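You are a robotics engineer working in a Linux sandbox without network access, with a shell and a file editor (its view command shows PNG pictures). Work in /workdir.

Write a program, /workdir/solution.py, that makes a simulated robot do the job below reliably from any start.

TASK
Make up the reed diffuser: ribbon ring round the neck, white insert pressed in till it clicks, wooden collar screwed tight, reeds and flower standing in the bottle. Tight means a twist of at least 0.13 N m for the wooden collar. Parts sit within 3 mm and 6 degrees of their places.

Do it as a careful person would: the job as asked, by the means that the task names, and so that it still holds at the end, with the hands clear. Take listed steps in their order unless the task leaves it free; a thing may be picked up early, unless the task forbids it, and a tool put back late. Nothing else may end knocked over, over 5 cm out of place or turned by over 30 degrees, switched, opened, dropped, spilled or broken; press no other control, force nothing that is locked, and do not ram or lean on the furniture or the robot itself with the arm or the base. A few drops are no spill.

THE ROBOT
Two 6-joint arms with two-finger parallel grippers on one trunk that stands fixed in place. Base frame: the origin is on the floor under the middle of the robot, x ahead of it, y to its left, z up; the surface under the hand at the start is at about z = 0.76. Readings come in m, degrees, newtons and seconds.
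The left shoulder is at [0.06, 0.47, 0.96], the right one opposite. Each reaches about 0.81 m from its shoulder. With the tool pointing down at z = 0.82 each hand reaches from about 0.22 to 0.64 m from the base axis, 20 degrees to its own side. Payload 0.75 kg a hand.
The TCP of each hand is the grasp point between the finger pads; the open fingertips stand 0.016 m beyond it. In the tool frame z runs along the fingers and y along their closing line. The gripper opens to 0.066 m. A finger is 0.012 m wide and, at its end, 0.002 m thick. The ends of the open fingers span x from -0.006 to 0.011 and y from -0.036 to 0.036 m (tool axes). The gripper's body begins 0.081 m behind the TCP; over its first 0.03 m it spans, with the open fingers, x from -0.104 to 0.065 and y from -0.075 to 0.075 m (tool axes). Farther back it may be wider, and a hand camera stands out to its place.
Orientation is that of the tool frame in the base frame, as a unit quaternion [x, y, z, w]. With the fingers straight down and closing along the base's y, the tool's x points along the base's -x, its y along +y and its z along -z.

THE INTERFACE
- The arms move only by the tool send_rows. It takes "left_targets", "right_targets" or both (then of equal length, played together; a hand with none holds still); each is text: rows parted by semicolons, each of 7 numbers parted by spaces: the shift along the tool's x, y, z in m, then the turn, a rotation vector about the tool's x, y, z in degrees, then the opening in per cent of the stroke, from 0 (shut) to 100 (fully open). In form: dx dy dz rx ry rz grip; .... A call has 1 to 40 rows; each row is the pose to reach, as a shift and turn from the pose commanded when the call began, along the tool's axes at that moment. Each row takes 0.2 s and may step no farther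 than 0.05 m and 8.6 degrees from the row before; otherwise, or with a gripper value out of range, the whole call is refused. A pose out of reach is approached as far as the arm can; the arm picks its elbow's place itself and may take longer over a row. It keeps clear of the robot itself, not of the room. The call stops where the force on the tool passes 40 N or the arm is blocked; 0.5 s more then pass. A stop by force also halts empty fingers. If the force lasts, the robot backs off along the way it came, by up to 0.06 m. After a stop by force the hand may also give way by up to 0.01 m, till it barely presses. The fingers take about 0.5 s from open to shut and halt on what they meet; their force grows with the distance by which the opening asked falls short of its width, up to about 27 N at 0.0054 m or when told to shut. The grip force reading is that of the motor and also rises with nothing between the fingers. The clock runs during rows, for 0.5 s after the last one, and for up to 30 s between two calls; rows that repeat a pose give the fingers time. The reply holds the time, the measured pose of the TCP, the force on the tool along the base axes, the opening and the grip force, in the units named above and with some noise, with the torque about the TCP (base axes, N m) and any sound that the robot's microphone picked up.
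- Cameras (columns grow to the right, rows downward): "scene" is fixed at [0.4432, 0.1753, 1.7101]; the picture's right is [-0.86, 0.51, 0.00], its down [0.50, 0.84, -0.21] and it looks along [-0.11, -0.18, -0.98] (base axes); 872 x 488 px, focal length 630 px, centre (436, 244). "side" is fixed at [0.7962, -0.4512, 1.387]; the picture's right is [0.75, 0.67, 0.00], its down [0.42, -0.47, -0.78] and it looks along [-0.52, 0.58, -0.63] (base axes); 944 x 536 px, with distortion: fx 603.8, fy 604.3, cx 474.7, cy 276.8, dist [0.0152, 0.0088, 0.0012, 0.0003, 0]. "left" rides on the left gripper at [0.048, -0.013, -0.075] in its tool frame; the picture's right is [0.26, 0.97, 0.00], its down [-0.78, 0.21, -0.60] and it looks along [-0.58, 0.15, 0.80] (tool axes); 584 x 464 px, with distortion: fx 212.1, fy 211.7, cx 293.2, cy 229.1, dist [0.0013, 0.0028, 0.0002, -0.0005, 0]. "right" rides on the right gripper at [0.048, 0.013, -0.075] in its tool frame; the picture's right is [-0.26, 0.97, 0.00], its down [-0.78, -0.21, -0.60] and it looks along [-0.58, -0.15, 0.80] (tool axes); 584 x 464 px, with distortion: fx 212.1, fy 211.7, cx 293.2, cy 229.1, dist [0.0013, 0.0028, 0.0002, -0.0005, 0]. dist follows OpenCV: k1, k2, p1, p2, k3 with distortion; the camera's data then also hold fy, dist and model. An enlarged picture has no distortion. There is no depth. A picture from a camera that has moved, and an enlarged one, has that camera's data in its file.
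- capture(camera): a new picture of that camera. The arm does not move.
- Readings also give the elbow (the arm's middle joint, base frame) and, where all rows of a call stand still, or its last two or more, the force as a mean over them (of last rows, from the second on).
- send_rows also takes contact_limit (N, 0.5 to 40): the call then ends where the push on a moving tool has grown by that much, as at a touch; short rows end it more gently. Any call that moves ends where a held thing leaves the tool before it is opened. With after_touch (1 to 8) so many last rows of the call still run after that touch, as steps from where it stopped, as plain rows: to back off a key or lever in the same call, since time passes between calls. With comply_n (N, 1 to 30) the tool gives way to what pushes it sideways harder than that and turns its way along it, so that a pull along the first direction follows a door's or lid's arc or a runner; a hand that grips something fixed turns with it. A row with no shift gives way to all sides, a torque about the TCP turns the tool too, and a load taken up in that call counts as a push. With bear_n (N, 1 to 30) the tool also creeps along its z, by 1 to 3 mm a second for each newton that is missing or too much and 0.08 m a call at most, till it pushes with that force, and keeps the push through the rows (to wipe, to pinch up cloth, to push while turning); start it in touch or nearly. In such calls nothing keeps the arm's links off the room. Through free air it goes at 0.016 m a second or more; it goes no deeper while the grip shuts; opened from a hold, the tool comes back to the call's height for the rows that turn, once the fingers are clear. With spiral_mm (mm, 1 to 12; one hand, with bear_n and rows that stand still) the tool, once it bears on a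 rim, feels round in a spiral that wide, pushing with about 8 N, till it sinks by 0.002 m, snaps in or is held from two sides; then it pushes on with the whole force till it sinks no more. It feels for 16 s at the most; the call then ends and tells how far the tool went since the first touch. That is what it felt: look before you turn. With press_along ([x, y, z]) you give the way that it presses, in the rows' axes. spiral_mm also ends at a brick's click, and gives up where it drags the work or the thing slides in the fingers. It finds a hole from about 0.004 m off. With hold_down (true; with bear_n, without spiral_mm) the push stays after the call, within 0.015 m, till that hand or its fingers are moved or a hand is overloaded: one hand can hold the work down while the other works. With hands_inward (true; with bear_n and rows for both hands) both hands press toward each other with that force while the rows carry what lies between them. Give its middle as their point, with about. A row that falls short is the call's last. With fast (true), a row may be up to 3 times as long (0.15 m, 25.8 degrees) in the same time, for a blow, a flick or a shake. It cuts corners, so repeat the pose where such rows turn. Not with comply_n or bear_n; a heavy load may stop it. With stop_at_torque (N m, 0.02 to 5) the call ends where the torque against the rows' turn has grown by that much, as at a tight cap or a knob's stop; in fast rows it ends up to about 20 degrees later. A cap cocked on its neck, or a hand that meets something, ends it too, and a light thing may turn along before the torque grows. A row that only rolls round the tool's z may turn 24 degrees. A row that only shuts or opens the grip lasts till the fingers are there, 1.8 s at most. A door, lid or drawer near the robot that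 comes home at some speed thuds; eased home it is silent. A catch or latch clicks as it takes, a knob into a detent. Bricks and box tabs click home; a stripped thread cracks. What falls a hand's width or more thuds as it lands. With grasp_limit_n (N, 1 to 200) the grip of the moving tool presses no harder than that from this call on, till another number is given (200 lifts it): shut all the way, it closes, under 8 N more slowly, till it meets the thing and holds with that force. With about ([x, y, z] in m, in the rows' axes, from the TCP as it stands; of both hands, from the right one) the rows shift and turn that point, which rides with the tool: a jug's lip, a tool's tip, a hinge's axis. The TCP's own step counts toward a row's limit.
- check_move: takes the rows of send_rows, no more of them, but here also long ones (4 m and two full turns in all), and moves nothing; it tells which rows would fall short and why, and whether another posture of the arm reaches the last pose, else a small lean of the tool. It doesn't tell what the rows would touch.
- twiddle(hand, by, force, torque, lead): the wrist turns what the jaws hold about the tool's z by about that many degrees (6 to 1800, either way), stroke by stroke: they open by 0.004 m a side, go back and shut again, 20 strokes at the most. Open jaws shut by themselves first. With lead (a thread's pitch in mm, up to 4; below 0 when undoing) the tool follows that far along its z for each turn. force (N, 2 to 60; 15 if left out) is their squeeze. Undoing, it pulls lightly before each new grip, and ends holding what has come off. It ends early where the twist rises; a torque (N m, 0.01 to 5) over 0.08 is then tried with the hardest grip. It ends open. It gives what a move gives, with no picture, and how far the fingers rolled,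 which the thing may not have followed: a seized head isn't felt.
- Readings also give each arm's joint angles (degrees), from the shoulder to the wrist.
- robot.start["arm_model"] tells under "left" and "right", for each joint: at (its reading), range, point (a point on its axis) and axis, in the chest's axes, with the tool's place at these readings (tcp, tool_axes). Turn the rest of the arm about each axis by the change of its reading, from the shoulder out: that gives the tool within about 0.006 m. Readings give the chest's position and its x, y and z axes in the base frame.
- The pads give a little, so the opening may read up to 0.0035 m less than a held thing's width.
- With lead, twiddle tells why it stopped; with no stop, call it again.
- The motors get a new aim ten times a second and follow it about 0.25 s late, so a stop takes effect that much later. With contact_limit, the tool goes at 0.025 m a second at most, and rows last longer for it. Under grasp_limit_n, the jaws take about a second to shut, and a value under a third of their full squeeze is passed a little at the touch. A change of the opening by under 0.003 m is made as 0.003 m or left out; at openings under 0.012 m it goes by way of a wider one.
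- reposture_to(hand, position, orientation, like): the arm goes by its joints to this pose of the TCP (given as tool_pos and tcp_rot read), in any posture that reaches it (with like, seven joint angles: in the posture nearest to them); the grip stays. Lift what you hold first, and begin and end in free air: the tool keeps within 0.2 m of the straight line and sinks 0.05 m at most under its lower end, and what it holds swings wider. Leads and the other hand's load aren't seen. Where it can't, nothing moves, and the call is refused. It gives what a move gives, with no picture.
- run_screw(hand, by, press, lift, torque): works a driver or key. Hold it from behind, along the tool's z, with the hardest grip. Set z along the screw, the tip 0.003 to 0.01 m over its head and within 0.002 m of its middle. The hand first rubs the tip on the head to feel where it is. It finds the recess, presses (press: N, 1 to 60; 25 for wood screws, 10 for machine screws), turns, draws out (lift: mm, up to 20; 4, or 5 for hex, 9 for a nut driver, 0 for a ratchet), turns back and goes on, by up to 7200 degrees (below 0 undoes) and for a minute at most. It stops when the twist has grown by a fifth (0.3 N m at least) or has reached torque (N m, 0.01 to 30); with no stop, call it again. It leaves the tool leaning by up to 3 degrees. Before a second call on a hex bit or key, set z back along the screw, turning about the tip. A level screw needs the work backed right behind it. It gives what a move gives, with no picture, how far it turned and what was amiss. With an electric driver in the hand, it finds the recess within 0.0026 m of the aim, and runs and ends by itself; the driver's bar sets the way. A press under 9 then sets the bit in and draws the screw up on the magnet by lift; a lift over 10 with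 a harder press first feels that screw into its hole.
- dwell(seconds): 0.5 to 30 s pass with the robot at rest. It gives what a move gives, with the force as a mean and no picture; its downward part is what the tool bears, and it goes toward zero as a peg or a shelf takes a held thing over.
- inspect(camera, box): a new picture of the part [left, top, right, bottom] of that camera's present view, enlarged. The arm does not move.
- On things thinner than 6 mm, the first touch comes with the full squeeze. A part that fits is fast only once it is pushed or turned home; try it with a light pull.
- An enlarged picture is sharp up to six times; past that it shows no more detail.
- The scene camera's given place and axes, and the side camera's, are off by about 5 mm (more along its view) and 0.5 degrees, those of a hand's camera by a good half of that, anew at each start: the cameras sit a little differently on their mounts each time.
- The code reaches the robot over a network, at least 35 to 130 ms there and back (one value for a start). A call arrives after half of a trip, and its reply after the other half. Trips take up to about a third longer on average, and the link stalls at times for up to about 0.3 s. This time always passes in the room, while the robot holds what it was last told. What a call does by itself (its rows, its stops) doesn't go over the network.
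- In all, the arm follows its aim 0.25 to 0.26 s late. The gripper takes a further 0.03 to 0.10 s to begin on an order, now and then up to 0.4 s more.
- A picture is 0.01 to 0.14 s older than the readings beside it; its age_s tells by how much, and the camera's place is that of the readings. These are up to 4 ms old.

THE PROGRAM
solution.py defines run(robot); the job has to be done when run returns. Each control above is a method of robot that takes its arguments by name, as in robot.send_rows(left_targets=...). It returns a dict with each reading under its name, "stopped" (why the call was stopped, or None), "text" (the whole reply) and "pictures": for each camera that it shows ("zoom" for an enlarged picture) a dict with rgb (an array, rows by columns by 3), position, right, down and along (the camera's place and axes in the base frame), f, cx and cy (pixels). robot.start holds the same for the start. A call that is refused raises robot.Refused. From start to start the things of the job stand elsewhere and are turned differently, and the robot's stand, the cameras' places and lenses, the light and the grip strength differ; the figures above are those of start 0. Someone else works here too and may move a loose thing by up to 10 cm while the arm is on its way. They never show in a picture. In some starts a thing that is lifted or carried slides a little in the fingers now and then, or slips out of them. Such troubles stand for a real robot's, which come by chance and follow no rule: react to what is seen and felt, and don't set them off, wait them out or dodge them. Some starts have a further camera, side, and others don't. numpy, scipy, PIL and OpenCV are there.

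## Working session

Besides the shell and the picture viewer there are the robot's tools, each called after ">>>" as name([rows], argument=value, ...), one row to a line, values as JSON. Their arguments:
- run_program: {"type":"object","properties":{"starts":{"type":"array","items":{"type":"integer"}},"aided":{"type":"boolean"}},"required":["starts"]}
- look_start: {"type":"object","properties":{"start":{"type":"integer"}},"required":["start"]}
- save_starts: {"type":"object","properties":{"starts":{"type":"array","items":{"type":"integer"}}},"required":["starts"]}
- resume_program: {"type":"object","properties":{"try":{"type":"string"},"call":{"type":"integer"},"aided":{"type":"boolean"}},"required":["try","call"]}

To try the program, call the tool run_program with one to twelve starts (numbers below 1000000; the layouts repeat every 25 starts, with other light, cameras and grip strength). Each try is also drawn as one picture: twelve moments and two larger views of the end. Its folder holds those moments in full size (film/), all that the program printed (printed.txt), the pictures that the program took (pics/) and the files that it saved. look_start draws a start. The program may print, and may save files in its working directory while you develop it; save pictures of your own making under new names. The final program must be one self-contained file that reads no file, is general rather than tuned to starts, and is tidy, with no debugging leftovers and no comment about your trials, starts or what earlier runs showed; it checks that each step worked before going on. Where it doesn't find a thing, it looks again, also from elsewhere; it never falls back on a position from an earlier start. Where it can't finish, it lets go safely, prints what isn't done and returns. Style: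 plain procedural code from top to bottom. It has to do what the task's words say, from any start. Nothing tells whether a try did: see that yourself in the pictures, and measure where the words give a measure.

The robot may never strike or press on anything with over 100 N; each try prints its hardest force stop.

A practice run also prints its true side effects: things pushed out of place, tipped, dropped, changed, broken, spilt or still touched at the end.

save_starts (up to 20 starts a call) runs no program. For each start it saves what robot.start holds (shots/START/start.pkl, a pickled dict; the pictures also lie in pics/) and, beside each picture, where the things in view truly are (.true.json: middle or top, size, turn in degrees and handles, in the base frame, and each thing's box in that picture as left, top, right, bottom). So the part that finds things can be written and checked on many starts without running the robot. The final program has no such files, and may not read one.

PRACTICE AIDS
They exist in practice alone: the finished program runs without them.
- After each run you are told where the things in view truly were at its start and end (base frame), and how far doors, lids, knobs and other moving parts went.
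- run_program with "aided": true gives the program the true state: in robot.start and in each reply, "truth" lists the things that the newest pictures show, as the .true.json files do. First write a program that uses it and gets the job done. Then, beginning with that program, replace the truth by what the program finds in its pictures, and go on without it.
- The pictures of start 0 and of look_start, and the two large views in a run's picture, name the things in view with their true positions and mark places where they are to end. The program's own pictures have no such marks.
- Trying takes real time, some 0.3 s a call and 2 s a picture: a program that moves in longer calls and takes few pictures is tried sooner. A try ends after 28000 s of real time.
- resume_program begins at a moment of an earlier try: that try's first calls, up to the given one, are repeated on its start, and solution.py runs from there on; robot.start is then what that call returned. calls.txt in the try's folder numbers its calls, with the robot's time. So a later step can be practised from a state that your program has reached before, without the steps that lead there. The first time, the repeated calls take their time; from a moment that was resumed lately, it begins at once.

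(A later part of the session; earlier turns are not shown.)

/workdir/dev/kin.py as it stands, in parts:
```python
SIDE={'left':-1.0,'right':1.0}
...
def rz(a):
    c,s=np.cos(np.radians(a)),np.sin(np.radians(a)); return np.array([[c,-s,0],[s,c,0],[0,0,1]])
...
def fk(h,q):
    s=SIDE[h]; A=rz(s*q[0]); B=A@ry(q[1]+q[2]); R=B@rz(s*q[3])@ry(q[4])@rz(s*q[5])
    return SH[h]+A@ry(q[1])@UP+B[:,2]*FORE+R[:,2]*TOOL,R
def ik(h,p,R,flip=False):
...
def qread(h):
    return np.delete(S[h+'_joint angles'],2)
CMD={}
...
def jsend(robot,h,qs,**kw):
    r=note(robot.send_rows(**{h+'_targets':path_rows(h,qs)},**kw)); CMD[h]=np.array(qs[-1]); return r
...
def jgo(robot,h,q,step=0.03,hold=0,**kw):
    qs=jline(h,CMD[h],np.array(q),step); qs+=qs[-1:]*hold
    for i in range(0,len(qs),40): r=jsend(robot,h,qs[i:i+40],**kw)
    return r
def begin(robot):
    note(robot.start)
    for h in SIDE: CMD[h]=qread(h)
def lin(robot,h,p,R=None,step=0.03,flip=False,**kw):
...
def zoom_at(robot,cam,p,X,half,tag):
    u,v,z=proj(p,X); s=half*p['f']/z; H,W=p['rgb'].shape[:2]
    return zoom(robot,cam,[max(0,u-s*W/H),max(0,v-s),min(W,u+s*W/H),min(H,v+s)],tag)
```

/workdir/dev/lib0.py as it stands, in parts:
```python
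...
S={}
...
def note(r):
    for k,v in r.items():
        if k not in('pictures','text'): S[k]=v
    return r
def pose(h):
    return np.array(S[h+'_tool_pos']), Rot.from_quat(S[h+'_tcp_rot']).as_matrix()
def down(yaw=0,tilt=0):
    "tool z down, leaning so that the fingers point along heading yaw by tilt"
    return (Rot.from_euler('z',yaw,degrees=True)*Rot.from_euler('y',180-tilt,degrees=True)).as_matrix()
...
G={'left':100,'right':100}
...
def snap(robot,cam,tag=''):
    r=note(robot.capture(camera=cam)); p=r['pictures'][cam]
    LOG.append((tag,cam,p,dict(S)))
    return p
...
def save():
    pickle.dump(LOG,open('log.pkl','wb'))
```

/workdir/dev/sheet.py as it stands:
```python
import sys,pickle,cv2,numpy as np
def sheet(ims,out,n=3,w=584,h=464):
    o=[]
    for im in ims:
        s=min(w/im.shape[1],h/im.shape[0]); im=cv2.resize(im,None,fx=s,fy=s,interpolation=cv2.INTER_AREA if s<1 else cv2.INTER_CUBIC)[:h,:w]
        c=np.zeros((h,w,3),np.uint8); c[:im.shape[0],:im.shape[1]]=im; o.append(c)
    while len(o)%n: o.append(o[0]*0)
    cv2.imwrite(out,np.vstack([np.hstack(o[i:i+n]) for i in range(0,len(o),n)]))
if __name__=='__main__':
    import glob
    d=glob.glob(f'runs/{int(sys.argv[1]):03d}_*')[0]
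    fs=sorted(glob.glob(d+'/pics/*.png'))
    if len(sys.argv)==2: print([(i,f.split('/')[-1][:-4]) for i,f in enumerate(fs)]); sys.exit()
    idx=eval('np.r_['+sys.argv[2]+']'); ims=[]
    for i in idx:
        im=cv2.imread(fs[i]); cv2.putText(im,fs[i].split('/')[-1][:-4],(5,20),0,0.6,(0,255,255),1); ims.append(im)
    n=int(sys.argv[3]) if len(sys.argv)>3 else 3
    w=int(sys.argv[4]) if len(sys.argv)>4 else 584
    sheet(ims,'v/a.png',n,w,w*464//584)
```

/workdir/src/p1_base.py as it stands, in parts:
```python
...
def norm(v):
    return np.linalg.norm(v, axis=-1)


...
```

View /workdir/v/a.png

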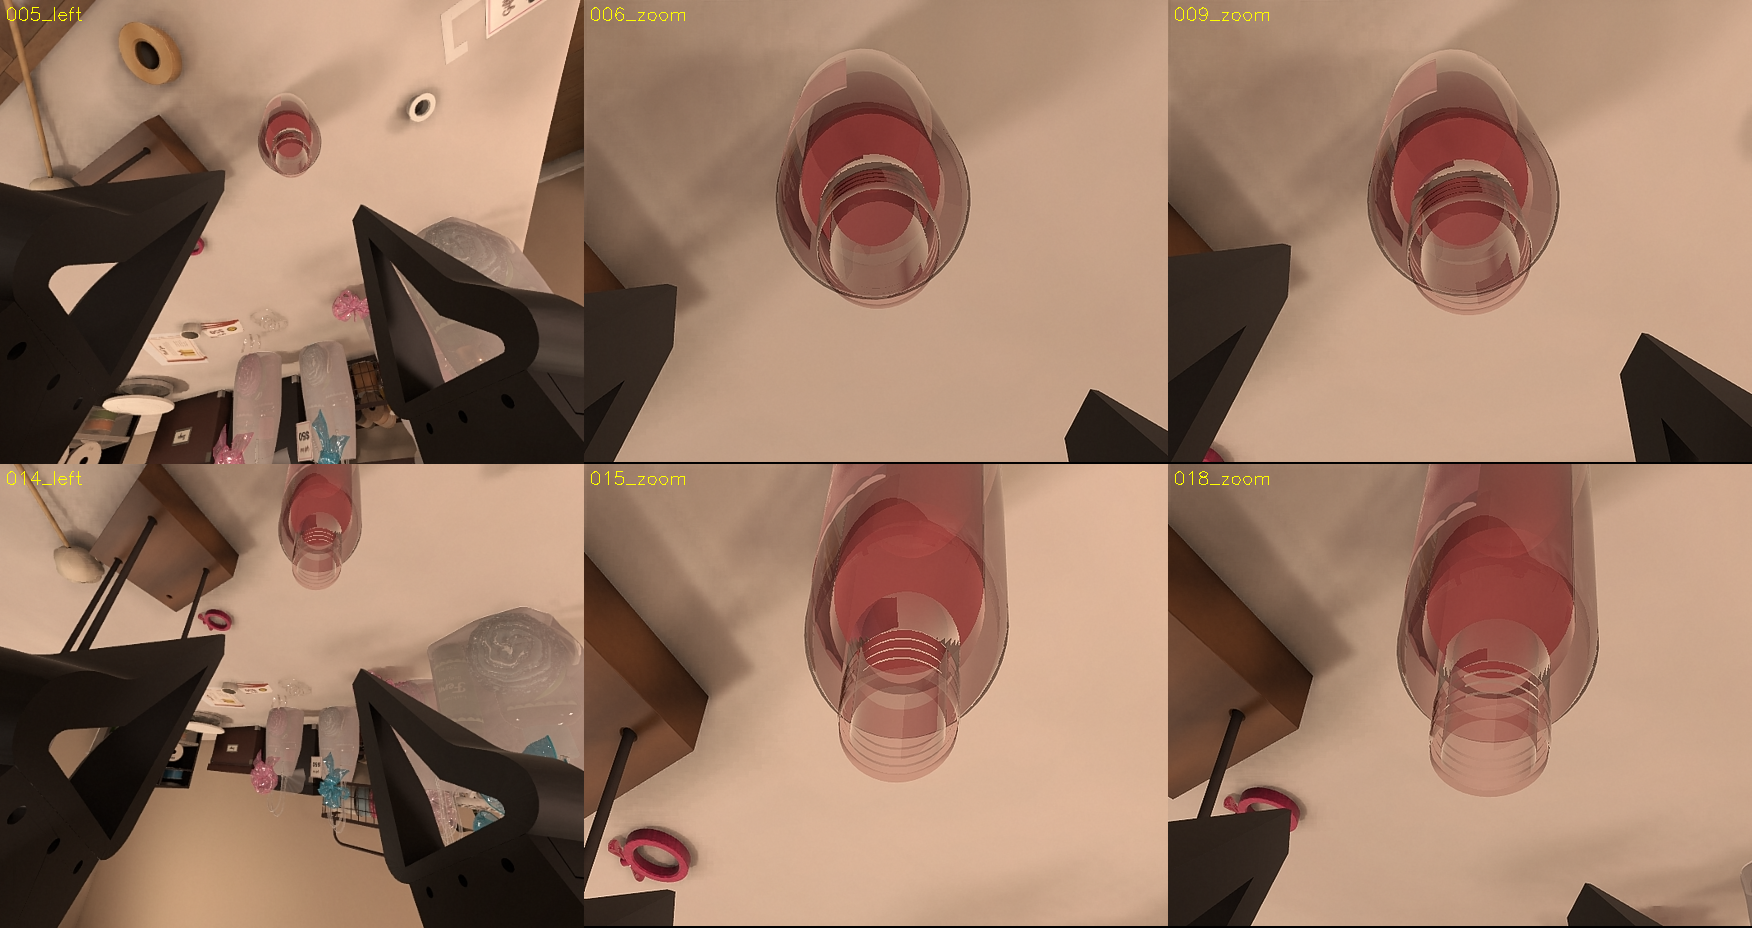

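```bash
cd /workdir && cat > dev/aid.py <<'EOF'
import builtins
OUT=open('out.txt','w')
def print(*a): builtins.print(*a,file=OUT,flush=True)
TR={}
def look(robot,cam,tag=''):
    p=snap(robot,cam,tag)
    reeds=[]
    for t in S['truth']:
        if t['name']=='reed': reeds.append(t)
        else: TR[t['name']]=t
    if reeds: TR['reeds']=reeds
    return p
def cen(n):
    t=TR[n]; c=np.array(t['centre'],float)
    if n=='ribbon ring': c=c+rz(t['yaw'])@[0,0.003,0]
    return c
def show(*ns):
    for n in ns: print('   ',n,TR[n]['centre'],TR[n]['yaw'],TR[n]['tilt'])
def cpos(h): return fk(h,CMD[h])[0]
def resync(h): CMD[h]=qread(h)
def setgrip(robot,h,g,**kw):
    G[h]=g; r=jsend(robot,h,[CMD[h]],**kw); print(h,'grip',g,S[h+'_opening'],S[h+'_gripper_force'],r['stopped']); return r
def say(r): print('   TEXT',r['text'][:900].replace('\n',' | '))
def align(robot,h,n,target,tol=0.0011,lift=0.025):
    for k in range(4):
        look(robot,h); e=(target-cen(n))*[1,1,0]; print('  align',n,e*1000,TR[n]['tilt'],cen(n)[2])
        if np.linalg.norm(e)<tol: break
        P=cpos(h)+e; lin(robot,h,P+[0,0,lift]); lin(robot,h,P)
EOF
cat > dev/e6.py <<'EOF'
def run(robot):
    begin(robot)
    park={h:ik(h,np.array([0.33,-SIDE[h]*0.5,1.12]),down(0,20)) for h in SIDE}
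    for h in SIDE:
        lin(robot,h,fk(h,CMD[h])[0]*[1,1,0]+[0,0,1.08]); jgo(robot,h,park[h],step=0.045)
    look(robot,'scene')
    B=cen('diffuser bottle'); B[2]=0.878
    # ring
    h='right'; R=down(55,30); P=cen('ribbon ring')+R[:,2]*-0.012
    P[2]=0.76+0.02
    lin(robot,h,P+[0,0,0.25],R); lin(robot,h,P+[0,0,0.03]); look(robot,h)
    r=lin(robot,h,P-[0,0,0.012],step=0.004,contact_limit=4); say(r); look(robot,h); resync(h)
    setgrip(robot,h,0,grasp_limit_n=10); look(robot,h); show('ribbon ring')
    lin(robot,h,cpos(h)*[1,1,0]+[0,0,1.02]); look(robot,h); show('ribbon ring')
    off=cen('ribbon ring')-cpos(h); print('off',off)
    lin(robot,h,B-off+[0,0,0.13]); lin(robot,h,B-off+[0,0,0.012])
    align(robot,h,'ribbon ring',B)
    p=look(robot,h); zoom_at(robot,h,p,B,0.04,'z'); p=look(robot,'side'); zoom_at(robot,'side',p,B,0.06,'z')
    r=lin(robot,h,cpos(h)-[0,0,cen('ribbon ring')[2]-0.862],step=0.004,contact_limit=4); say(r)
    look(robot,h); show('ribbon ring','diffuser bottle')
    if r['stopped']: resync(h)
    r=setgrip(robot,h,100); say(r); lin(robot,h,cpos(h)+[0,0,0.15]); p=look(robot,'side'); zoom_at(robot,'side',p,B,0.06,'z'); show('ribbon ring','diffuser bottle')
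    jgo(robot,h,park[h],step=0.045)
    # insert
    h='left'; R=down(-45,0); P=cen('neck insert'); P[2]=0.76+0.02
    lin(robot,h,P+[0,0,0.25],R); lin(robot,h,P+[0,0,0.03]); look(robot,h)
    r=lin(robot,h,P+[0,0,0.002],step=0.004); look(robot,h)
    setgrip(robot,h,0,grasp_limit_n=10); look(robot,h); show('neck insert')
    lin(robot,h,cpos(h)*[1,1,0]+[0,0,1.0]); look(robot,h); show('neck insert')
    off=cen('neck insert')-cpos(h); print('off',off)
    lin(robot,h,B-off+[0,0,0.1]); lin(robot,h,B-off+[0,0,0.014])
    align(robot,h,'neck insert',B)
    p=look(robot,h); zoom_at(robot,h,p,B,0.04,'z'); p=look(robot,'side'); zoom_at(robot,'side',p,B,0.06,'z')
    r=lin(robot,h,cpos(h)-[0,0,0.03],step=0.003,contact_limit=4); say(r)
    p=look(robot,h); zoom_at(robot,h,p,B,0.04,'z'); p=look(robot,'side'); zoom_at(robot,'side',p,B,0.06,'z'); show('neck insert','diffuser bottle')
    save()
EOF
cat dev/lib0.py dev/kin.py dev/aid.py dev/e6.py > solution.py
```

```text
(no output)
```

>>> run_program(starts=[0], aided=true)

```text
start 0: the program crashed; ended at 21 s after 14 calls; force stops 0; side effects: rd ring is still touched; picture: runs/008_start0/film.png
truly, at the start (base frame, m): diffuser bottle middle [0.439, 0.083, 0.819], turned -46.0 degrees; ribbon ring middle [0.516, -0.139, 0.764], turned -17.0 degrees; reed middle [0.389, -0.047, 0.859], turned -90.0 degrees; reed middle [0.389, -0.123, 0.859], turned -90.0 degrees; reed middle [0.441, -0.047, 0.859], turned -90.0 degrees; wood flower middle [0.302, -0.114, 0.765], turned 39.0 degrees; neck insert middle [0.497, 0.21, 0.766], turned -7.0 degrees; wooden collar middle [0.338, 0.009, 0.772], turned 29.0 degrees; reed block middle [0.415, -0.085, 0.777], turned -90.0 degrees; 25 dollar hang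 tag middle [0.338, 0.287, 0.76], turned 177.0 degrees; 35 dollar hang tag middle [0.395, 0.287, 0.76], turned 180.0 degrees; 50 dollar hang tag middle [0.452, 0.287, 0.76], turned -177.0 degrees; fern gift bow middle [0.703, 0.191, 0.986], turned -88.0 degrees; fern gift bag front handle middle [0.721, 0.195, 1.003], turned -88.0 degrees; fern gift bag back handle middle [0.767, 0.2, 1.009], turned -90.0 degrees; bottle cap middle [0.744, 0.234, 0.914], turned -83.0 degrees
truly, at the end (base frame, m): diffuser bottle middle [0.439, 0.083, 0.819], turned -46.0 degrees; ribbon ring middle [0.514, -0.143, 0.991], turned -19.0 degrees; reed middle [0.389, -0.047, 0.859], turned -90.0 degrees; reed middle [0.388, -0.123, 0.859], turned -90.0 degrees; reed middle [0.441, -0.05, 0.859], turned -90.0 degrees; wood flower middle [0.302, -0.114, 0.765], turned 39.0 degrees; neck insert middle [0.497, 0.21, 0.766], turned -7.0 degrees; wooden collar middle [0.338, 0.009, 0.772], turned 29.0 degrees; reed block middle [0.414, -0.085, 0.777], turned -90.0 degrees; curling ribbon coil middle [0.782, -0.162, 0.772]; tape roll middle [0.711, -0.33, 0.769], turned -90.0 degrees; 25 dollar price card middle [0.75, -0.273, 0.761], its own corners [[0.743, -0.223, 0.76], [0.71, -0.305, 0.76], [0.757, -0.324, 0.76], [0.791, -0.242, 0.76]], 100% lying open; curling ribbon middle [0.785, -0.165, 0.763]; 35 dollar price card middle [0.755, -0.278, 0.762], its own corners [[0.743, -0.229, 0.761], [0.719, -0.314, 0.761], [0.768, -0.328, 0.76], [0.792, -0.243, 0.761]], 100% lying open; 50 dollar price card middle [0.76, -0.284, 0.762], its own corners [[0.744, -0.235, 0.762], [0.726, -0.322, 0.761], [0.776, -0.332, 0.76], [0.794, -0.245, 0.761]], 100% lying open; fern gift bow middle [0.703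, 0.191, 0.986], turned -88.0 degrees
Traceback (most recent call last):
  File "solution.py", line 151, in run
    lin(robot,h,B-off+[0,0,0.13]); lin(robot,h,B-off+[0,0,0.012])
    ~~~^^^^^^^^^^^^^^^^^^^^^^^^^^
  File "solution.py", line 102, in lin
    for i in range(0,n,40): r=jsend(robot,h,qs[i:i+40],**kw)
                              ~~~~~^^^^^^^^^^^^^^^^^^^^^^^^^
  File "solution.py", line 82, in jsend
    r=note(robot.send_rows(**{h+'_targets':path_rows(h,qs)},**kw)); CMD[h]=np.array(qs[-1]); return r
                                           ~~~~~~~~~^^^^^^
  File "solution.py", line 79, in path_rows
    p,R=fk(h,q); out.append(np.r_[R0.T@(p-p0),Rot.from_matrix(R0.T@R).as_rotvec(degrees=True),G[h] if grip is None else grip])
        ~~^^^^^
  File "solution.py", line 59, in fk
    s=SIDE[h]; A=rz(s*q[0]); B=A@ry(q[1]+q[2]); R=B@rz(s*q[3])@ry(q[4])@rz(s*q[5])
                      ~^^^
TypeError: 'NoneType' object is not subscriptable
```

```bash
cd /workdir && cat runs/008_start0/out.txt; python dev/sheet.py 8; python dev/sheet.py 8 "5:9" 4 440
```

```text
left lin [0.3446 0.2362 1.08  ] err [-0.6  1.  -2.5] [39.4  2.4 83.8 -0.1 95.1 39.2] None [-3.0, 3.5, -4.3]
right lin [ 0.3302 -0.1223  1.08  ] err [-0.6 -1.5  0.2] [ 52.1  17.3  62.8   0.1 100.7  51.8] None [-5.7, -7.5, -5.3]
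right lin [ 0.5134 -0.141   1.03  ] err [-1.2 -2.2  0.3] [ 31.8  21.5  71.2  13.   60.2 -26.7] None [-8.5, -4.9, -3.4]
right lin [ 0.5134 -0.141   0.81  ] err [3.4 2.  6. ] [ 31.8  36.7  89.4  25.6  27.8 -43.3] None [0.4, 0.0, 2.8]
right lin [ 0.5134 -0.141   0.768 ] err [ 3.6  0.8 13.6] [ 31.7  40.7  89.8  29.8  24.  -46.8] stopped in row 11 (right hand): the force on the tool changed by as much as was asked; the commanded pose now lies on the row's line, as far along as the tool got [-1.4, -1.4, -0.1]
   TEXT time_s: 15.5 | left_tool_pos: [0.3303, 0.5005, 1.118] | left_tcp_rot: [-0.001, 0.985, -0.006, 0.172] | left_wrist_force: [-0.2, -0.2, 0.3] | left_wrist_torque: [-0.07, -0.05, -0.04] | left_opening: 0.0659 | left_gripper_force: 0.1 | left_joint angles: [-9.2, -28.3, 0.0, 108.0, 3.9, 80.9, -9.0] | left_elbow: [-0.029, 0.4559, 1.2521] | right_tool_pos: [0.517, -0.1402, 0.7816] | right_tcp_rot: [-0.437, 0.86, 0.125, 0.232] | right_wrist_force: [-1.4, -1.4, -0.1] | right_wrist_torque: [0.12, -0.04, -0.16] | right_opening: 0.0659 | right_gripper_force: 0.1 | right_joint angles: [31.7, 40.7, 0.0, 89.8, 29.8, 24.0, -46.8] | right_elbow: [0.265, -0.3431, 1.149] | right joints allow a turn about the tool's z of: [220.0, -130.0] | chest position: [0.0002, -0.0, 0.96] | chest axes: [[1.0, 0.0, 0.0], [0.0, 1.0, 0.0], [0.0, 0.0, 1.0]] | stopped in row 11 (right hand): the force on the tool changed by as much as was asked; the commanded pose
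right grip 0 0.0385 8.1 None
    ribbon ring [0.517, -0.14, 0.765] -18.0 0
right lin [ 0.5168 -0.1404  1.02  ] err [ -2.6  -0.4 -11.7] [ 31.8  22.8  73.3  13.8  57.2 -27.2] None [1.9, 1.0, -5.1]
    ribbon ring [0.514, -0.143, 0.991] -19.0 1
off [-0.0018  0.0003 -0.029 ]
[(0, '000_left'), (1, '000_right'), (2, '000_scene'), (3, '000_side'), (4, '006_scene'), (5, '010_right'), (6, '012_right'), (7, '015_right'), (8, '017_right')]
```

View /workdir/v/a.png

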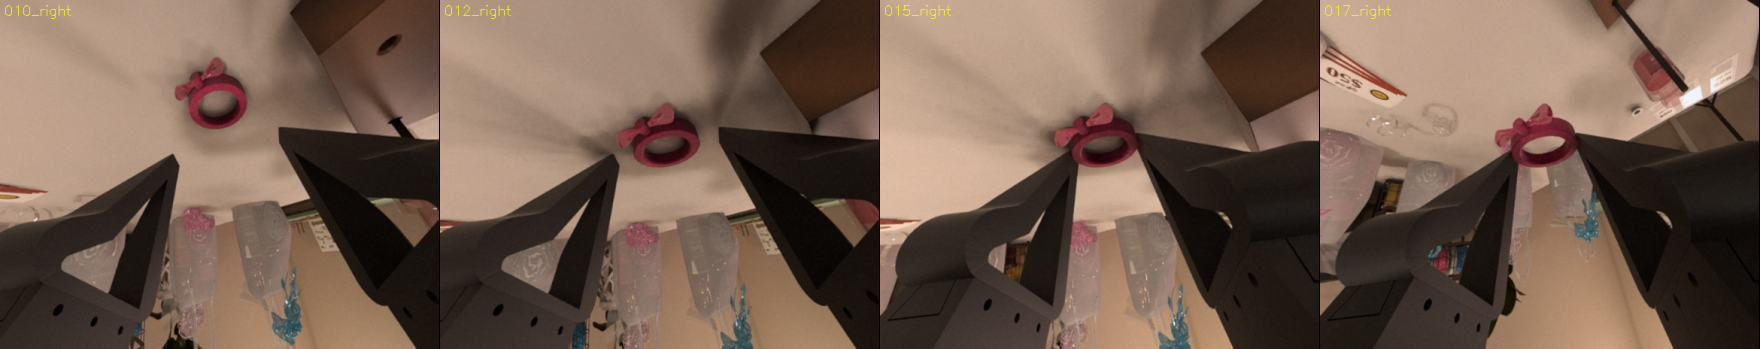

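```bash
cd /workdir && sed -i 's/lin(robot,h,B-off+\[0,0,0.13\]); lin/lin(robot,h,B-off+[0,0,0.085]); lin/' dev/e6.py && cat dev/lib0.py dev/kin.py dev/aid.py dev/e6.py > solution.py
```

```text
(no output)
```

>>> run_program(starts=[0], aided=true)

```text
start 0: the program crashed; ended at 36 s after 35 calls; force stops 0; side effects: none; picture: runs/009_start0/film.png
truly, at the start (base frame, m): diffuser bottle middle [0.439, 0.083, 0.819], turned -46.0 degrees; ribbon ring middle [0.516, -0.139, 0.764], turned -17.0 degrees; reed middle [0.389, -0.047, 0.859], turned -90.0 degrees; reed middle [0.389, -0.123, 0.859], turned -90.0 degrees; reed middle [0.441, -0.047, 0.859], turned -90.0 degrees; wood flower middle [0.302, -0.114, 0.765], turned 39.0 degrees; neck insert middle [0.497, 0.21, 0.766], turned -7.0 degrees; wooden collar middle [0.338, 0.009, 0.772], turned 29.0 degrees; reed block middle [0.415, -0.085, 0.777], turned -90.0 degrees; 25 dollar hang tag middle [0.338, 0.287, 0.76], turned 177.0 degrees; 35 dollar hang tag middle [0.395, 0.287, 0.76], turned 180.0 degrees; 50 dollar hang tag middle [0.452, 0.287, 0.76], turned -177.0 degrees; fern gift bow middle [0.703, 0.191, 0.986], turned -88.0 degrees; fern gift bag front handle middle [0.721, 0.195, 1.003], turned -88.0 degrees; fern gift bag back handle middle [0.767, 0.2, 1.009], turned -90.0 degrees; bottle cap middle [0.744, 0.234, 0.914], turned -83.0 degrees
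truly, at the end (base frame, m): diffuser bottle middle [0.439, 0.083, 0.819], turned -46.0 degrees; ribbon ring middle [0.438, 0.079, 0.856], turned -19.0 degrees; reed middle [0.389, -0.049, 0.859], turned -90.0 degrees; reed middle [0.388, -0.121, 0.859], turned -90.0 degrees; reed middle [0.441, -0.049, 0.859], turned -90.0 degrees; wood flower middle [0.302, -0.114, 0.765], turned 39.0 degrees; neck insert middle [0.497, 0.21, 0.766], turned -7.0 degrees; wooden collar middle [0.338, 0.009, 0.772], turned 29.0 degrees; reed block middle [0.415, -0.085, 0.777], turned -90.0 degrees; 50 dollar hang tag middle [0.452, 0.287, 0.76], turned -177.0 degrees; 35 dollar hang tag middle [0.395, 0.287, 0.76], turned 180.0 degrees; 25 dollar hang tag middle [0.338, 0.287, 0.76], turned 177.0 degrees; packed bath pouf middle [0.696, 0.217, 0.815], turned -86.0 degrees; fern gift bow middle [0.703, 0.191, 0.986], turned -88.0 degrees; clear cap middle [0.75, 0.159, 0.934], turned -85.0 degrees; fern gift bag middle [0.736, 0.201, 0.861]
Traceback (most recent call last):
  File "solution.py", line 157, in run
    r=setgrip(robot,h,100); say(r); lin(robot,h,cpos(h)+[0,0,0.15]); p=look(robot,'side'); zoom_at(robot,'side',p,B,0.06,'z'); show('ribbon ring','diffuser bottle')
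                                    ~~~^^^^^^^^^^^^^^^^^^^^^^^^^^^^
  File "solution.py", line 102, in lin
    for i in range(0,n,40): r=jsend(robot,h,qs[i:i+40],**kw)
                              ~~~~~^^^^^^^^^^^^^^^^^^^^^^^^^
  File "solution.py", line 82, in jsend
    r=note(robot.send_rows(**{h+'_targets':path_rows(h,qs)},**kw)); CMD[h]=np.array(qs[-1]); return r
                                           ~~~~~~~~~^^^^^^
  File "solution.py", line 79, in path_rows
    p,R=fk(h,q); out.append(np.r_[R0.T@(p-p0),Rot.from_matrix(R0.T@R).as_rotvec(degrees=True),G[h] if grip is None else grip])
        ~~^^^^^
  File "solution.py", line 59, in fk
    s=SIDE[h]; A=rz(s*q[0]); B=A@ry(q[1]+q[2]); R=B@rz(s*q[3])@ry(q[4])@rz(s*q[5])
                      ~^^^
TypeError: 'NoneType' object is not subscriptable
```

```bash
cd /workdir && sed -i "s/def say(r): .*/def say(r): print('   TEXT',r['text'].split('chest axes')[-1][55:].replace('\\\\n',' | '))/" dev/aid.py && tail -n +10 runs/009_start0/out.txt | cut -c1-260; python dev/sheet.py 9; cat runs/009_start0/calls.txt | cut -c1-100 | tail -12; python dev/sheet.py 9 "-5:0" 3 584
```

```text
    ribbon ring [0.516, -0.143, 0.991] -20.0 1
off [-0.0013 -0.0002 -0.029 ]
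right lin [0.4403 0.0832 0.992 ] err [-5.7 -0.   0.1] [56.3 52.9 23.4 -1.4 73.2  1.8] None [-8.2, -11.5, -3.6]
right lin [0.4403 0.0832 0.919 ] err [ -4.7  -0.3 -15.5] [56.2 51.3 43.3 -1.5 56.1  2.5] None [11.6, 17.0, 0.2]
  align ribbon ring [ 1.9739  1.1809 -0.    ] 2 0.887
right lin [0.4422 0.0844 0.944 ] err [ -5.1  -0.5 -11.6] [56.1 51.1 38.1 -1.5 61.   2.4] None [-3.9, -5.4, -2.8]
right lin [0.4422 0.0844 0.919 ] err [-3.   0.6 -3.1] [56.  51.2 41.4 -1.5 56.9  2.1] None [4.0, 7.1, 1.9]
  align ribbon ring [-2.0261 -0.8191 -0.    ] 1 0.898
right lin [0.4402 0.0836 0.944 ] err [ -2.7  -1.3 -13.9] [56.  51.1 38.4 -1.5 61.1  2.1] None [-2.7, -2.5, -3.1]
right lin [0.4402 0.0836 0.919 ] err [ -2.7  -0.7 -10.5] [56.  51.2 42.6 -1.5 56.5  2.2] None [8.8, 13.7, 1.0]
  align ribbon ring [-0.0261  1.1809 -0.    ] 2 0.891
right lin [0.4402 0.0848 0.944 ] err [ -2.7  -2.3 -12.6] [56.  51.1 38.4 -1.4 61.1  2.1] None [-2.8, -3.7, -3.4]
right lin [0.4402 0.0848 0.919 ] err [-2.2 -1.2 -6.1] [56.  51.1 41.9 -1.5 57.   2.2] None [7.3, 12.0, 1.3]
  align ribbon ring [-1.0261  1.1809 -0.    ] 1 0.894
right lin [0.4392 0.086  0.944 ] err [-1.7 -2.  -7.9] [56.1 51.1 37.6 -1.4 61.4  2.3] None [5.2, 7.8, 0.7]
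right lin [0.4392 0.086  0.919 ] err [-2.3 -1.5 -5.1] [56.3 51.1 41.8 -1.8 57.1  2.6] None [6.2, 9.1, 1.4]
right lin [0.4392 0.086  0.886 ] err [-2.1 -1.  23.4] [56.3 51.1 42.7 -1.8 55.9  2.6] stopped in row 2 (right hand): the force on the tool changed by as much as was asked; the commanded pose now lies on the row's line, as far along as the tool got [5.0, 9.8, 1
   TEXT time_s: 34.6 | left_tool_pos: [0.3303, 0.5003, 1.118] | left_tcp_rot: [-0.002, 0.985, -0.006, 0.172] | left_wrist_force: [-0.1, 0.5, -0.8] | left_wrist_torque: [0.01, -0.01, 0.0] | left_opening: 0.0659 | left_gripper_force: 0.1 | left_joint angles: [-9
    ribbon ring [0.438, 0.081, 0.892] -20.0 2
    diffuser bottle [0.439, 0.083, 0.819] -46.0 0
right grip 100 0.0659 0.1 None
   TEXT time_s: 35.7 | left_tool_pos: [0.3303, 0.5003, 1.118] | left_tcp_rot: [-0.002, 0.985, -0.006, 0.172] | left_wrist_force: [0.1, -0.2, 0.2] | left_mean force: [-0.22, -0.02, -0.03] | left_wrist_torque: [-0.02, -0.02, -0.01] | left_opening: 0.0659 | left_
[(0, '000_left'), (1, '000_right'), (2, '000_scene'), (3, '000_side'), (4, '006_scene'), (5, '010_right'), (6, '012_right'), (7, '015_right'), (8, '017_right'), (9, '021_right'), (10, '024_right'), (11, '027_right'), (12, '031_right'), (13, '034_right'), (14, '035_zoom'), (15, '036_side'), (16, '037_zoom'), (17, '039_right')]
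24 30.2 s send_rows
25 31.0 s send_rows
26 31.0 s capture
27 32.4 s send_rows
28 33.1 s send_rows
29 33.2 s capture
30 33.3 s inspect
31 33.4 s capture
32 33.5 s inspect
33 34.6 s send_rows
34 34.7 s capture
35 35.7 s send_rows
```

View /workdir/v/a.png

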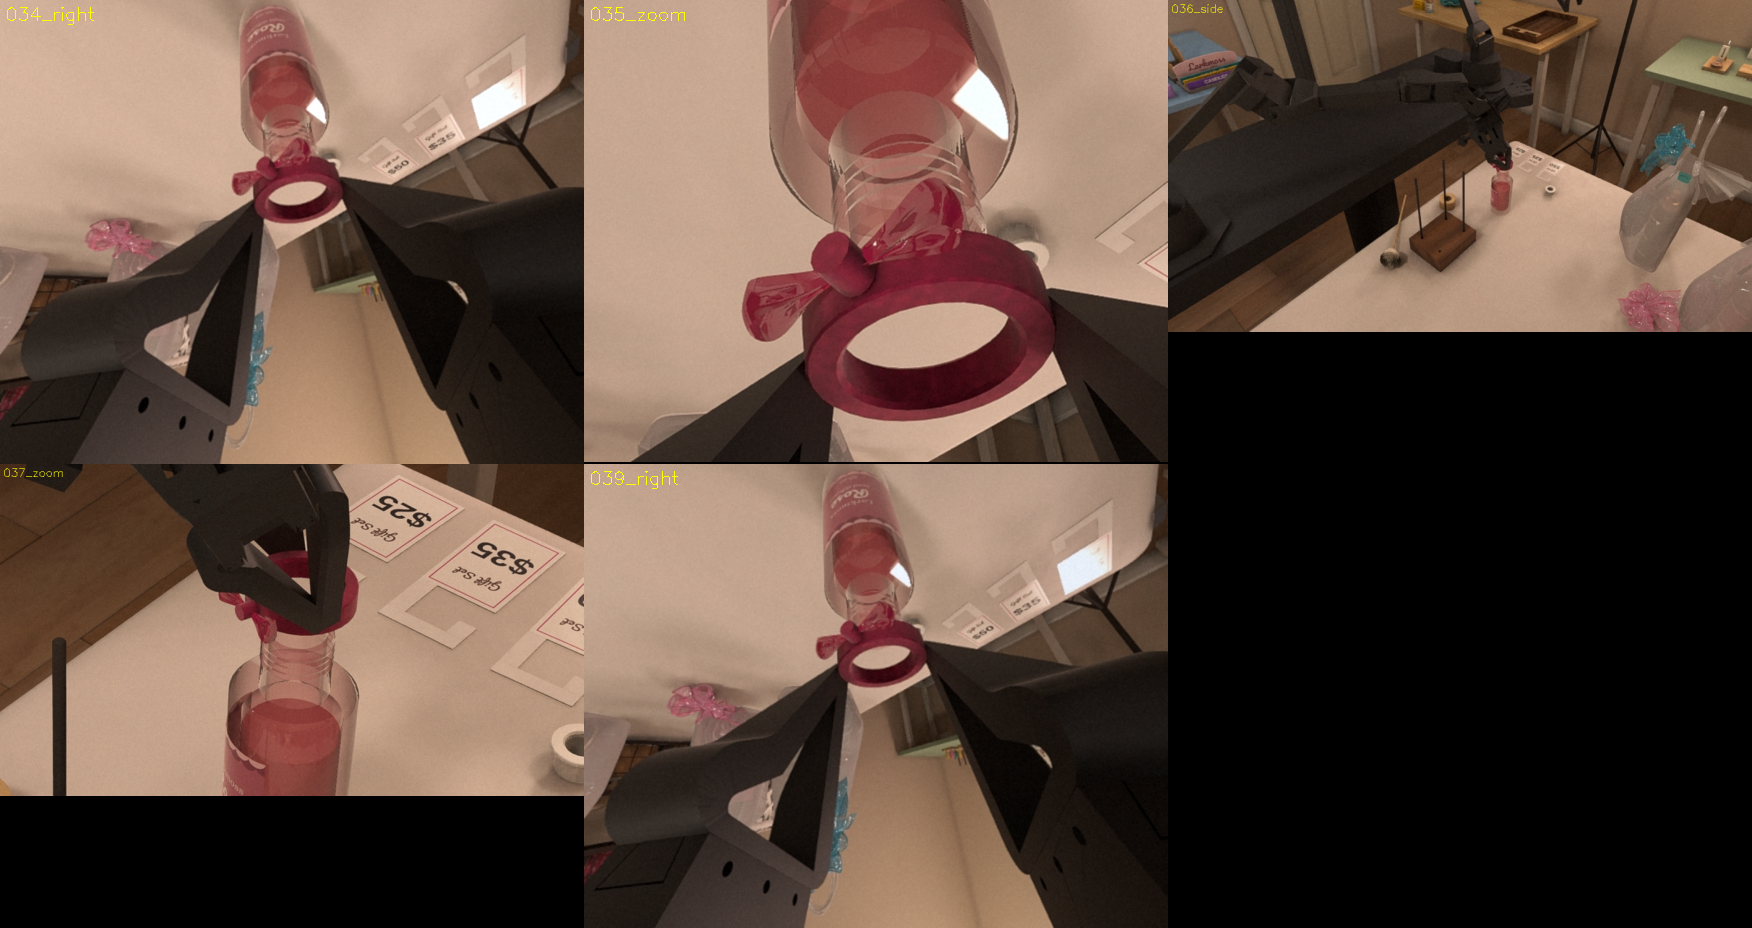

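```bash
cd /workdir && sed -i "s/^def say(r): .*/def say(r): print('   TEXT',r['text'].split('chest axes')[-1][55:].replace('\\\\n',' | '))/" dev/aid.py && grep -n "def say" dev/aid.py; cat > dev/e7.py <<'EOF'
def say(r): print('   TEXT',r['text'].split('chest axes')[-1][55:].replace('\n',' | '))
def both(robot,h,B):
    p=look(robot,h); zoom_at(robot,h,p,B,0.04,'z'); p=look(robot,'side'); zoom_at(robot,'side',p,B,0.04,'z')
def run(robot):
    begin(robot)
    park={h:ik(h,np.array([0.33,-SIDE[h]*0.5,1.12]),down(0,20)) for h in SIDE}
    h='right'; lin(robot,h,cpos(h)+[-0.03,-0.04,0.12]); jgo(robot,h,park[h],step=0.045)
    look(robot,'scene')
    B=cen('diffuser bottle'); B[2]=0.878
    p=look(robot,'side'); zoom_at(robot,'side',p,B,0.06,'z')
    h='left'; R=down(-45,0); P=cen('neck insert'); P[2]=0.76+0.02
    lin(robot,h,P+[0,0,0.25],R); lin(robot,h,P+[0,0,0.03]); look(robot,h)
    r=lin(robot,h,P+[0,0,0.002],step=0.004); look(robot,h)
    setgrip(robot,h,0,grasp_limit_n=10); look(robot,h); show('neck insert')
    lin(robot,h,cpos(h)*[1,1,0]+[0,0,1.0]); look(robot,h); show('neck insert')
    off=cen('neck insert')-cpos(h); print('off',off)
    lin(robot,h,B-off+[0,0,0.1]); lin(robot,h,B-off+[0,0,0.014])
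    align(robot,h,'neck insert',B)
    both(robot,h,B)
    for k in range(6):
        r=lin(robot,h,cpos(h)-[0,0,0.005],step=0.002); say(r); look(robot,h); show('neck insert','diffuser bottle')
    both(robot,h,B)
    save()
EOF
cat dev/lib0.py dev/kin.py dev/aid.py dev/e7.py > solution.py
```

```text
23:def say(r): print('   TEXT',r['text'].split('chest axes')[-1][55:].replace('\n',' | '))
```

>>> resume_program(try="009_start0", call=35, aided=true)

```text
start 0: the program ran to its end; ended at 72 s after 43 calls; force stops 0; side effects: rd bottle is still touched; rd insert is still touched; picture: runs/010_start0/film.png
truly, at the start (base frame, m): diffuser bottle middle [0.439, 0.083, 0.819], turned -46.0 degrees; ribbon ring middle [0.516, -0.139, 0.764], turned -17.0 degrees; reed middle [0.389, -0.047, 0.859], turned -90.0 degrees; reed middle [0.389, -0.123, 0.859], turned -90.0 degrees; reed middle [0.441, -0.047, 0.859], turned -90.0 degrees; wood flower middle [0.302, -0.114, 0.765], turned 39.0 degrees; neck insert middle [0.497, 0.21, 0.766], turned -7.0 degrees; wooden collar middle [0.338, 0.009, 0.772], turned 29.0 degrees; reed block middle [0.415, -0.085, 0.777], turned -90.0 degrees; 25 dollar hang tag middle [0.338, 0.287, 0.76], turned 177.0 degrees; 35 dollar hang tag middle [0.395, 0.287, 0.76], turned 180.0 degrees; 50 dollar hang tag middle [0.452, 0.287, 0.76], turned -177.0 degrees; fern gift bow middle [0.703, 0.191, 0.986], turned -88.0 degrees; fern gift bag front handle middle [0.721, 0.195, 1.003], turned -88.0 degrees; fern gift bag back handle middle [0.767, 0.2, 1.009], turned -90.0 degrees; bottle cap middle [0.744, 0.234, 0.914], turned -83.0 degrees
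truly, at the end (base frame, m): diffuser bottle middle [0.439, 0.083, 0.819], turned -45.0 degrees; ribbon ring middle [0.438, 0.079, 0.857], turned -19.0 degrees; reed middle [0.389, -0.049, 0.859], turned -90.0 degrees; reed middle [0.388, -0.121, 0.859], turned -90.0 degrees; reed middle [0.441, -0.049, 0.859], turned -90.0 degrees; wood flower middle [0.302, -0.114, 0.765], turned 39.0 degrees; neck insert middle [0.44, 0.083, 0.884], turned -1.0 degrees; wooden collar middle [0.338, 0.009, 0.772], turned 29.0 degrees; reed block middle [0.415, -0.085, 0.777], turned -90.0 degrees; 50 dollar hang tag middle [0.452, 0.287, 0.76], turned -177.0 degrees; 35 dollar hang tag middle [0.395, 0.287, 0.76], turned 180.0 degrees; 25 dollar hang tag middle [0.338, 0.287, 0.76], turned 177.0 degrees; packed bath pouf middle [0.696, 0.217, 0.815], turned -86.0 degrees; fern gift bow middle [0.703, 0.191, 0.986], turned -88.0 degrees; fern gift bag middle [0.736, 0.201, 0.861]; clear cap middle [0.75, 0.159, 0.934], turned -85.0 degrees
```

```bash
cd /workdir && cut -c1-200 runs/010_start0/out.txt; python dev/sheet.py 10; 
```

```text
right lin [0.4061 0.0447 1.0269] err [ 3.8 -0.5 -4.9] [56.3 35.6 49.5 -1.8 64.9  2.6] None [8.7, 13.5, 2.9]
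left lin [0.497 0.21  1.03 ] err [ 1.2  1.1 -1.5] [ 30.8  33.3  47.1  -0.7 100.  -14.1] None [-12.4, 6.3, -5.5]
left lin [0.497 0.21  0.81 ] err [3.  0.6 3.1] [ 30.7  41.1  75.4  -0.7  63.4 -14.2] None [0.7, -0.6, 2.9]
left lin [0.497 0.21  0.782] err [3.8 0.6 3.5] [ 30.7  43.9  76.   -0.7  60.  -14.2] None [0.6, -0.2, 2.4]
left grip 0 0.0252 8.1 None
    neck insert [0.497, 0.21, 0.766] -7.0 0
left lin [0.497 0.21  1.   ] err [  1.5   1.5 -14.4] [ 30.8  33.8  54.5  -0.7  93.8 -14.2] None [-1.1, 0.4, -4.4]
    neck insert [0.496, 0.213, 0.97] -4.0 2
off [-0.001  0.003 -0.03 ]
left lin [0.44  0.08  1.008] err [-1.3 -0.8 -3.4] [ 46.1  45.9  29.1  -0.7 105.7   0.4] None [-11.4, 11.6, -5.3]
left lin [0.44  0.08  0.922] err [  0.2   1.2 -16. ] [45.9 44.3 51.  -0.7 86.8  0.7] None [3.9, -3.4, -1.6]
  align neck insert [ 2.  2. -0.] 1 0.891
left lin [0.442 0.082 0.947] err [  0.5   1.1 -17.7] [45.5 44.3 46.6 -0.5 91.5  0.4] None [-1.5, 1.1, -3.6]
left lin [0.442 0.082 0.922] err [  1.1   0.8 -14.5] [45.5 44.2 50.8 -0.5 86.7  0.4] None [10.8, -11.7, 1.3]
  align neck insert [-1.  1. -0.] 0 0.892
left lin [0.441 0.083 0.947] err [  0.3   1.9 -21.5] [45.5 43.8 48.1 -0.6 90.5  0.4] None [1.6, -1.6, -5.2]
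left lin [0.441 0.083 0.922] err [  0.7   1.4 -14.3] [45.5 43.5 52.2 -0.5 86.   0.4] None [7.5, -8.4, 0.7]
  align neck insert [ 0. -1. -0.] 0 0.892
left lin [0.441 0.083 0.917] err [  1.6   1.2 -11.8] [45.4 43.4 52.7 -0.5 85.2  0.4] None [9.7, -9.7, 0.7]
   TEXT 
    neck insert [0.439, 0.084, 0.89] -5.0 0
    diffuser bottle [0.439, 0.083, 0.819] -46.0 0
left lin [0.441 0.083 0.912] err [ 1.4  1.2 -9.2] [45.4 43.4 53.2 -0.5 84.6  0.4] None [6.2, -6.2, 1.0]
   TEXT 
    neck insert [0.439, 0.084, 0.888] -5.0 0
    diffuser bottle [0.439, 0.083, 0.819] -46.0 0
left lin [0.441 0.083 0.907] err [ 1.6  1.3 -7.9] [45.4 43.4 54.  -0.5 83.7  0.3] None [6.5, -6.3, 3.1]
   TEXT 
    neck insert [0.439, 0.084, 0.884] -4.0 2
    diffuser bottle [0.439, 0.083, 0.819] -46.0 0
left lin [0.441 0.083 0.902] err [ 1.6  0.3 -5.7] [45.5 43.4 54.5 -0.5 82.9  0.3] None [0.2, -1.7, 2.1]
   TEXT 
    neck insert [0.44, 0.084, 0.884] -2.0 10
    diffuser bottle [0.439, 0.083, 0.819] -46.0 0
left lin [0.441 0.083 0.897] err [ 1.7  0.2 -0.7] [45.5 43.4 54.5 -0.6 82.8  0.4] None [-1.0, -0.1, 4.3]
   TEXT 1.0]]
    neck insert [0.44, 0.083, 0.884] -2.0 10
    diffuser bottle [0.439, 0.083, 0.819] -46.0 0
left lin [0.441 0.083 0.892] err [ 2.2 -1.3  2.5] [45.6 43.2 55.3 -0.6 81.6  0.3] None [1.8, -2.2, 9.7]
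   TEXT 1.0]]
    neck insert [0.44, 0.083, 0.884] -1.0 14
    diffuser bottle [0.439, 0.083, 0.819] -45.0 0
[(0, '046_scene'), (1, '047_side'), (2, '048_zoom'), (3, '052_left'), (4, '054_left'), (5, '057_left'), (6, '059_left'), (7, '063_left'), (8, '066_left'), (9, '069_left'), (10, '070_left'), (11, '071_zoom'), (12, '072_side'), (13, '073_zoom'), (14, '076_left'), (15, '078_left'), (16, '080_left'), (17, '082_left'), (18, '085_left'), (19, '087_left'), (20, '088_left'), (21, '089_zoom'), (22, '090_side'), (23, '091_zoom')]
```

```bash
cd /workdir && python dev/sheet.py 10 "2,5,11,13,21,23" 3 584
```

```text
(no output)
```

View /workdir/v/a.png

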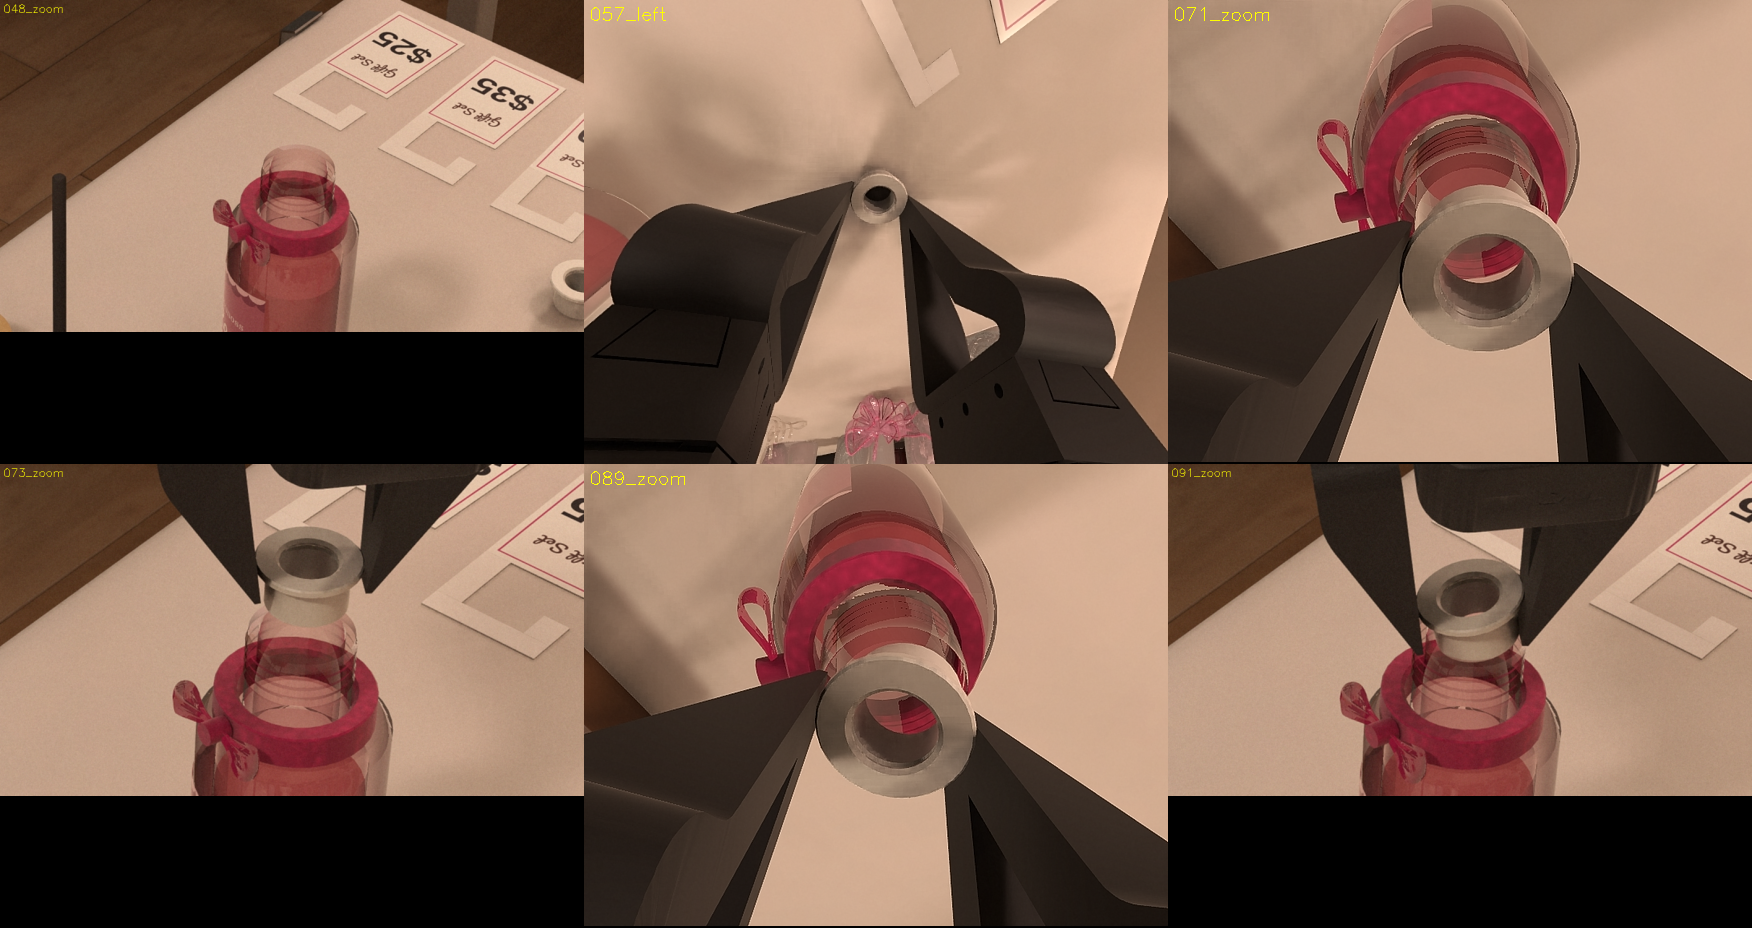

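```bash
cd /workdir && tail -24 runs/010_start0/calls.txt | tr '\n' ';'; cat > dev/e8.py <<'EOF'
def say(r): print('   TEXT',r['text'].split('chest axes')[-1][55:].replace('\n',' | '))
def both(robot,h,B):
    p=look(robot,h); zoom_at(robot,h,p,B,0.04,'z'); p=look(robot,'side'); zoom_at(robot,'side',p,B,0.04,'z')
def still(h,n=2,g=None): return {h+'_targets':';'.join(['0 0 0 0 0 0 %g'%(G[h] if g is None else g)]*n)}
def run(robot):
    begin(robot); h='left'; G[h]=0
    B=np.array([0.439,0.083,0.878])
    r=note(robot.send_rows(**still(h),grasp_limit_n=200)); print(S[h+'_gripper_force'],S[h+'_opening'])
    r=note(robot.send_rows(**still(h,4),bear_n=25,spiral_mm=4)); say(r); print(pose(h)[0],S[h+'_wrist_force'],S['time_s'])
    both(robot,h,B); show('neck insert','diffuser bottle')
    save()
EOF
cat dev/lib0.py dev/kin.py dev/aid.py dev/e8.py > solution.py
```

```text
55 60.9 s capture;56 61.7 s send_rows;57 62.8 s send_rows;58 62.9 s capture;59 63.0 s capture;60 63.1 s inspect;61 63.3 s capture;62 63.4 s inspect;63 64.6 s send_rows;64 64.7 s capture;65 66.0 s send_rows;66 66.1 s capture;67 67.3 s send_rows;68 67.4 s capture;69 68.6 s send_rows;70 68.7 s capture;71 69.9 s send_rows;72 70.0 s capture;73 71.2 s send_rows;74 71.3 s capture;75 71.4 s capture;76 71.5 s inspect;77 71.6 s capture;78 71.7 s inspect;
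```

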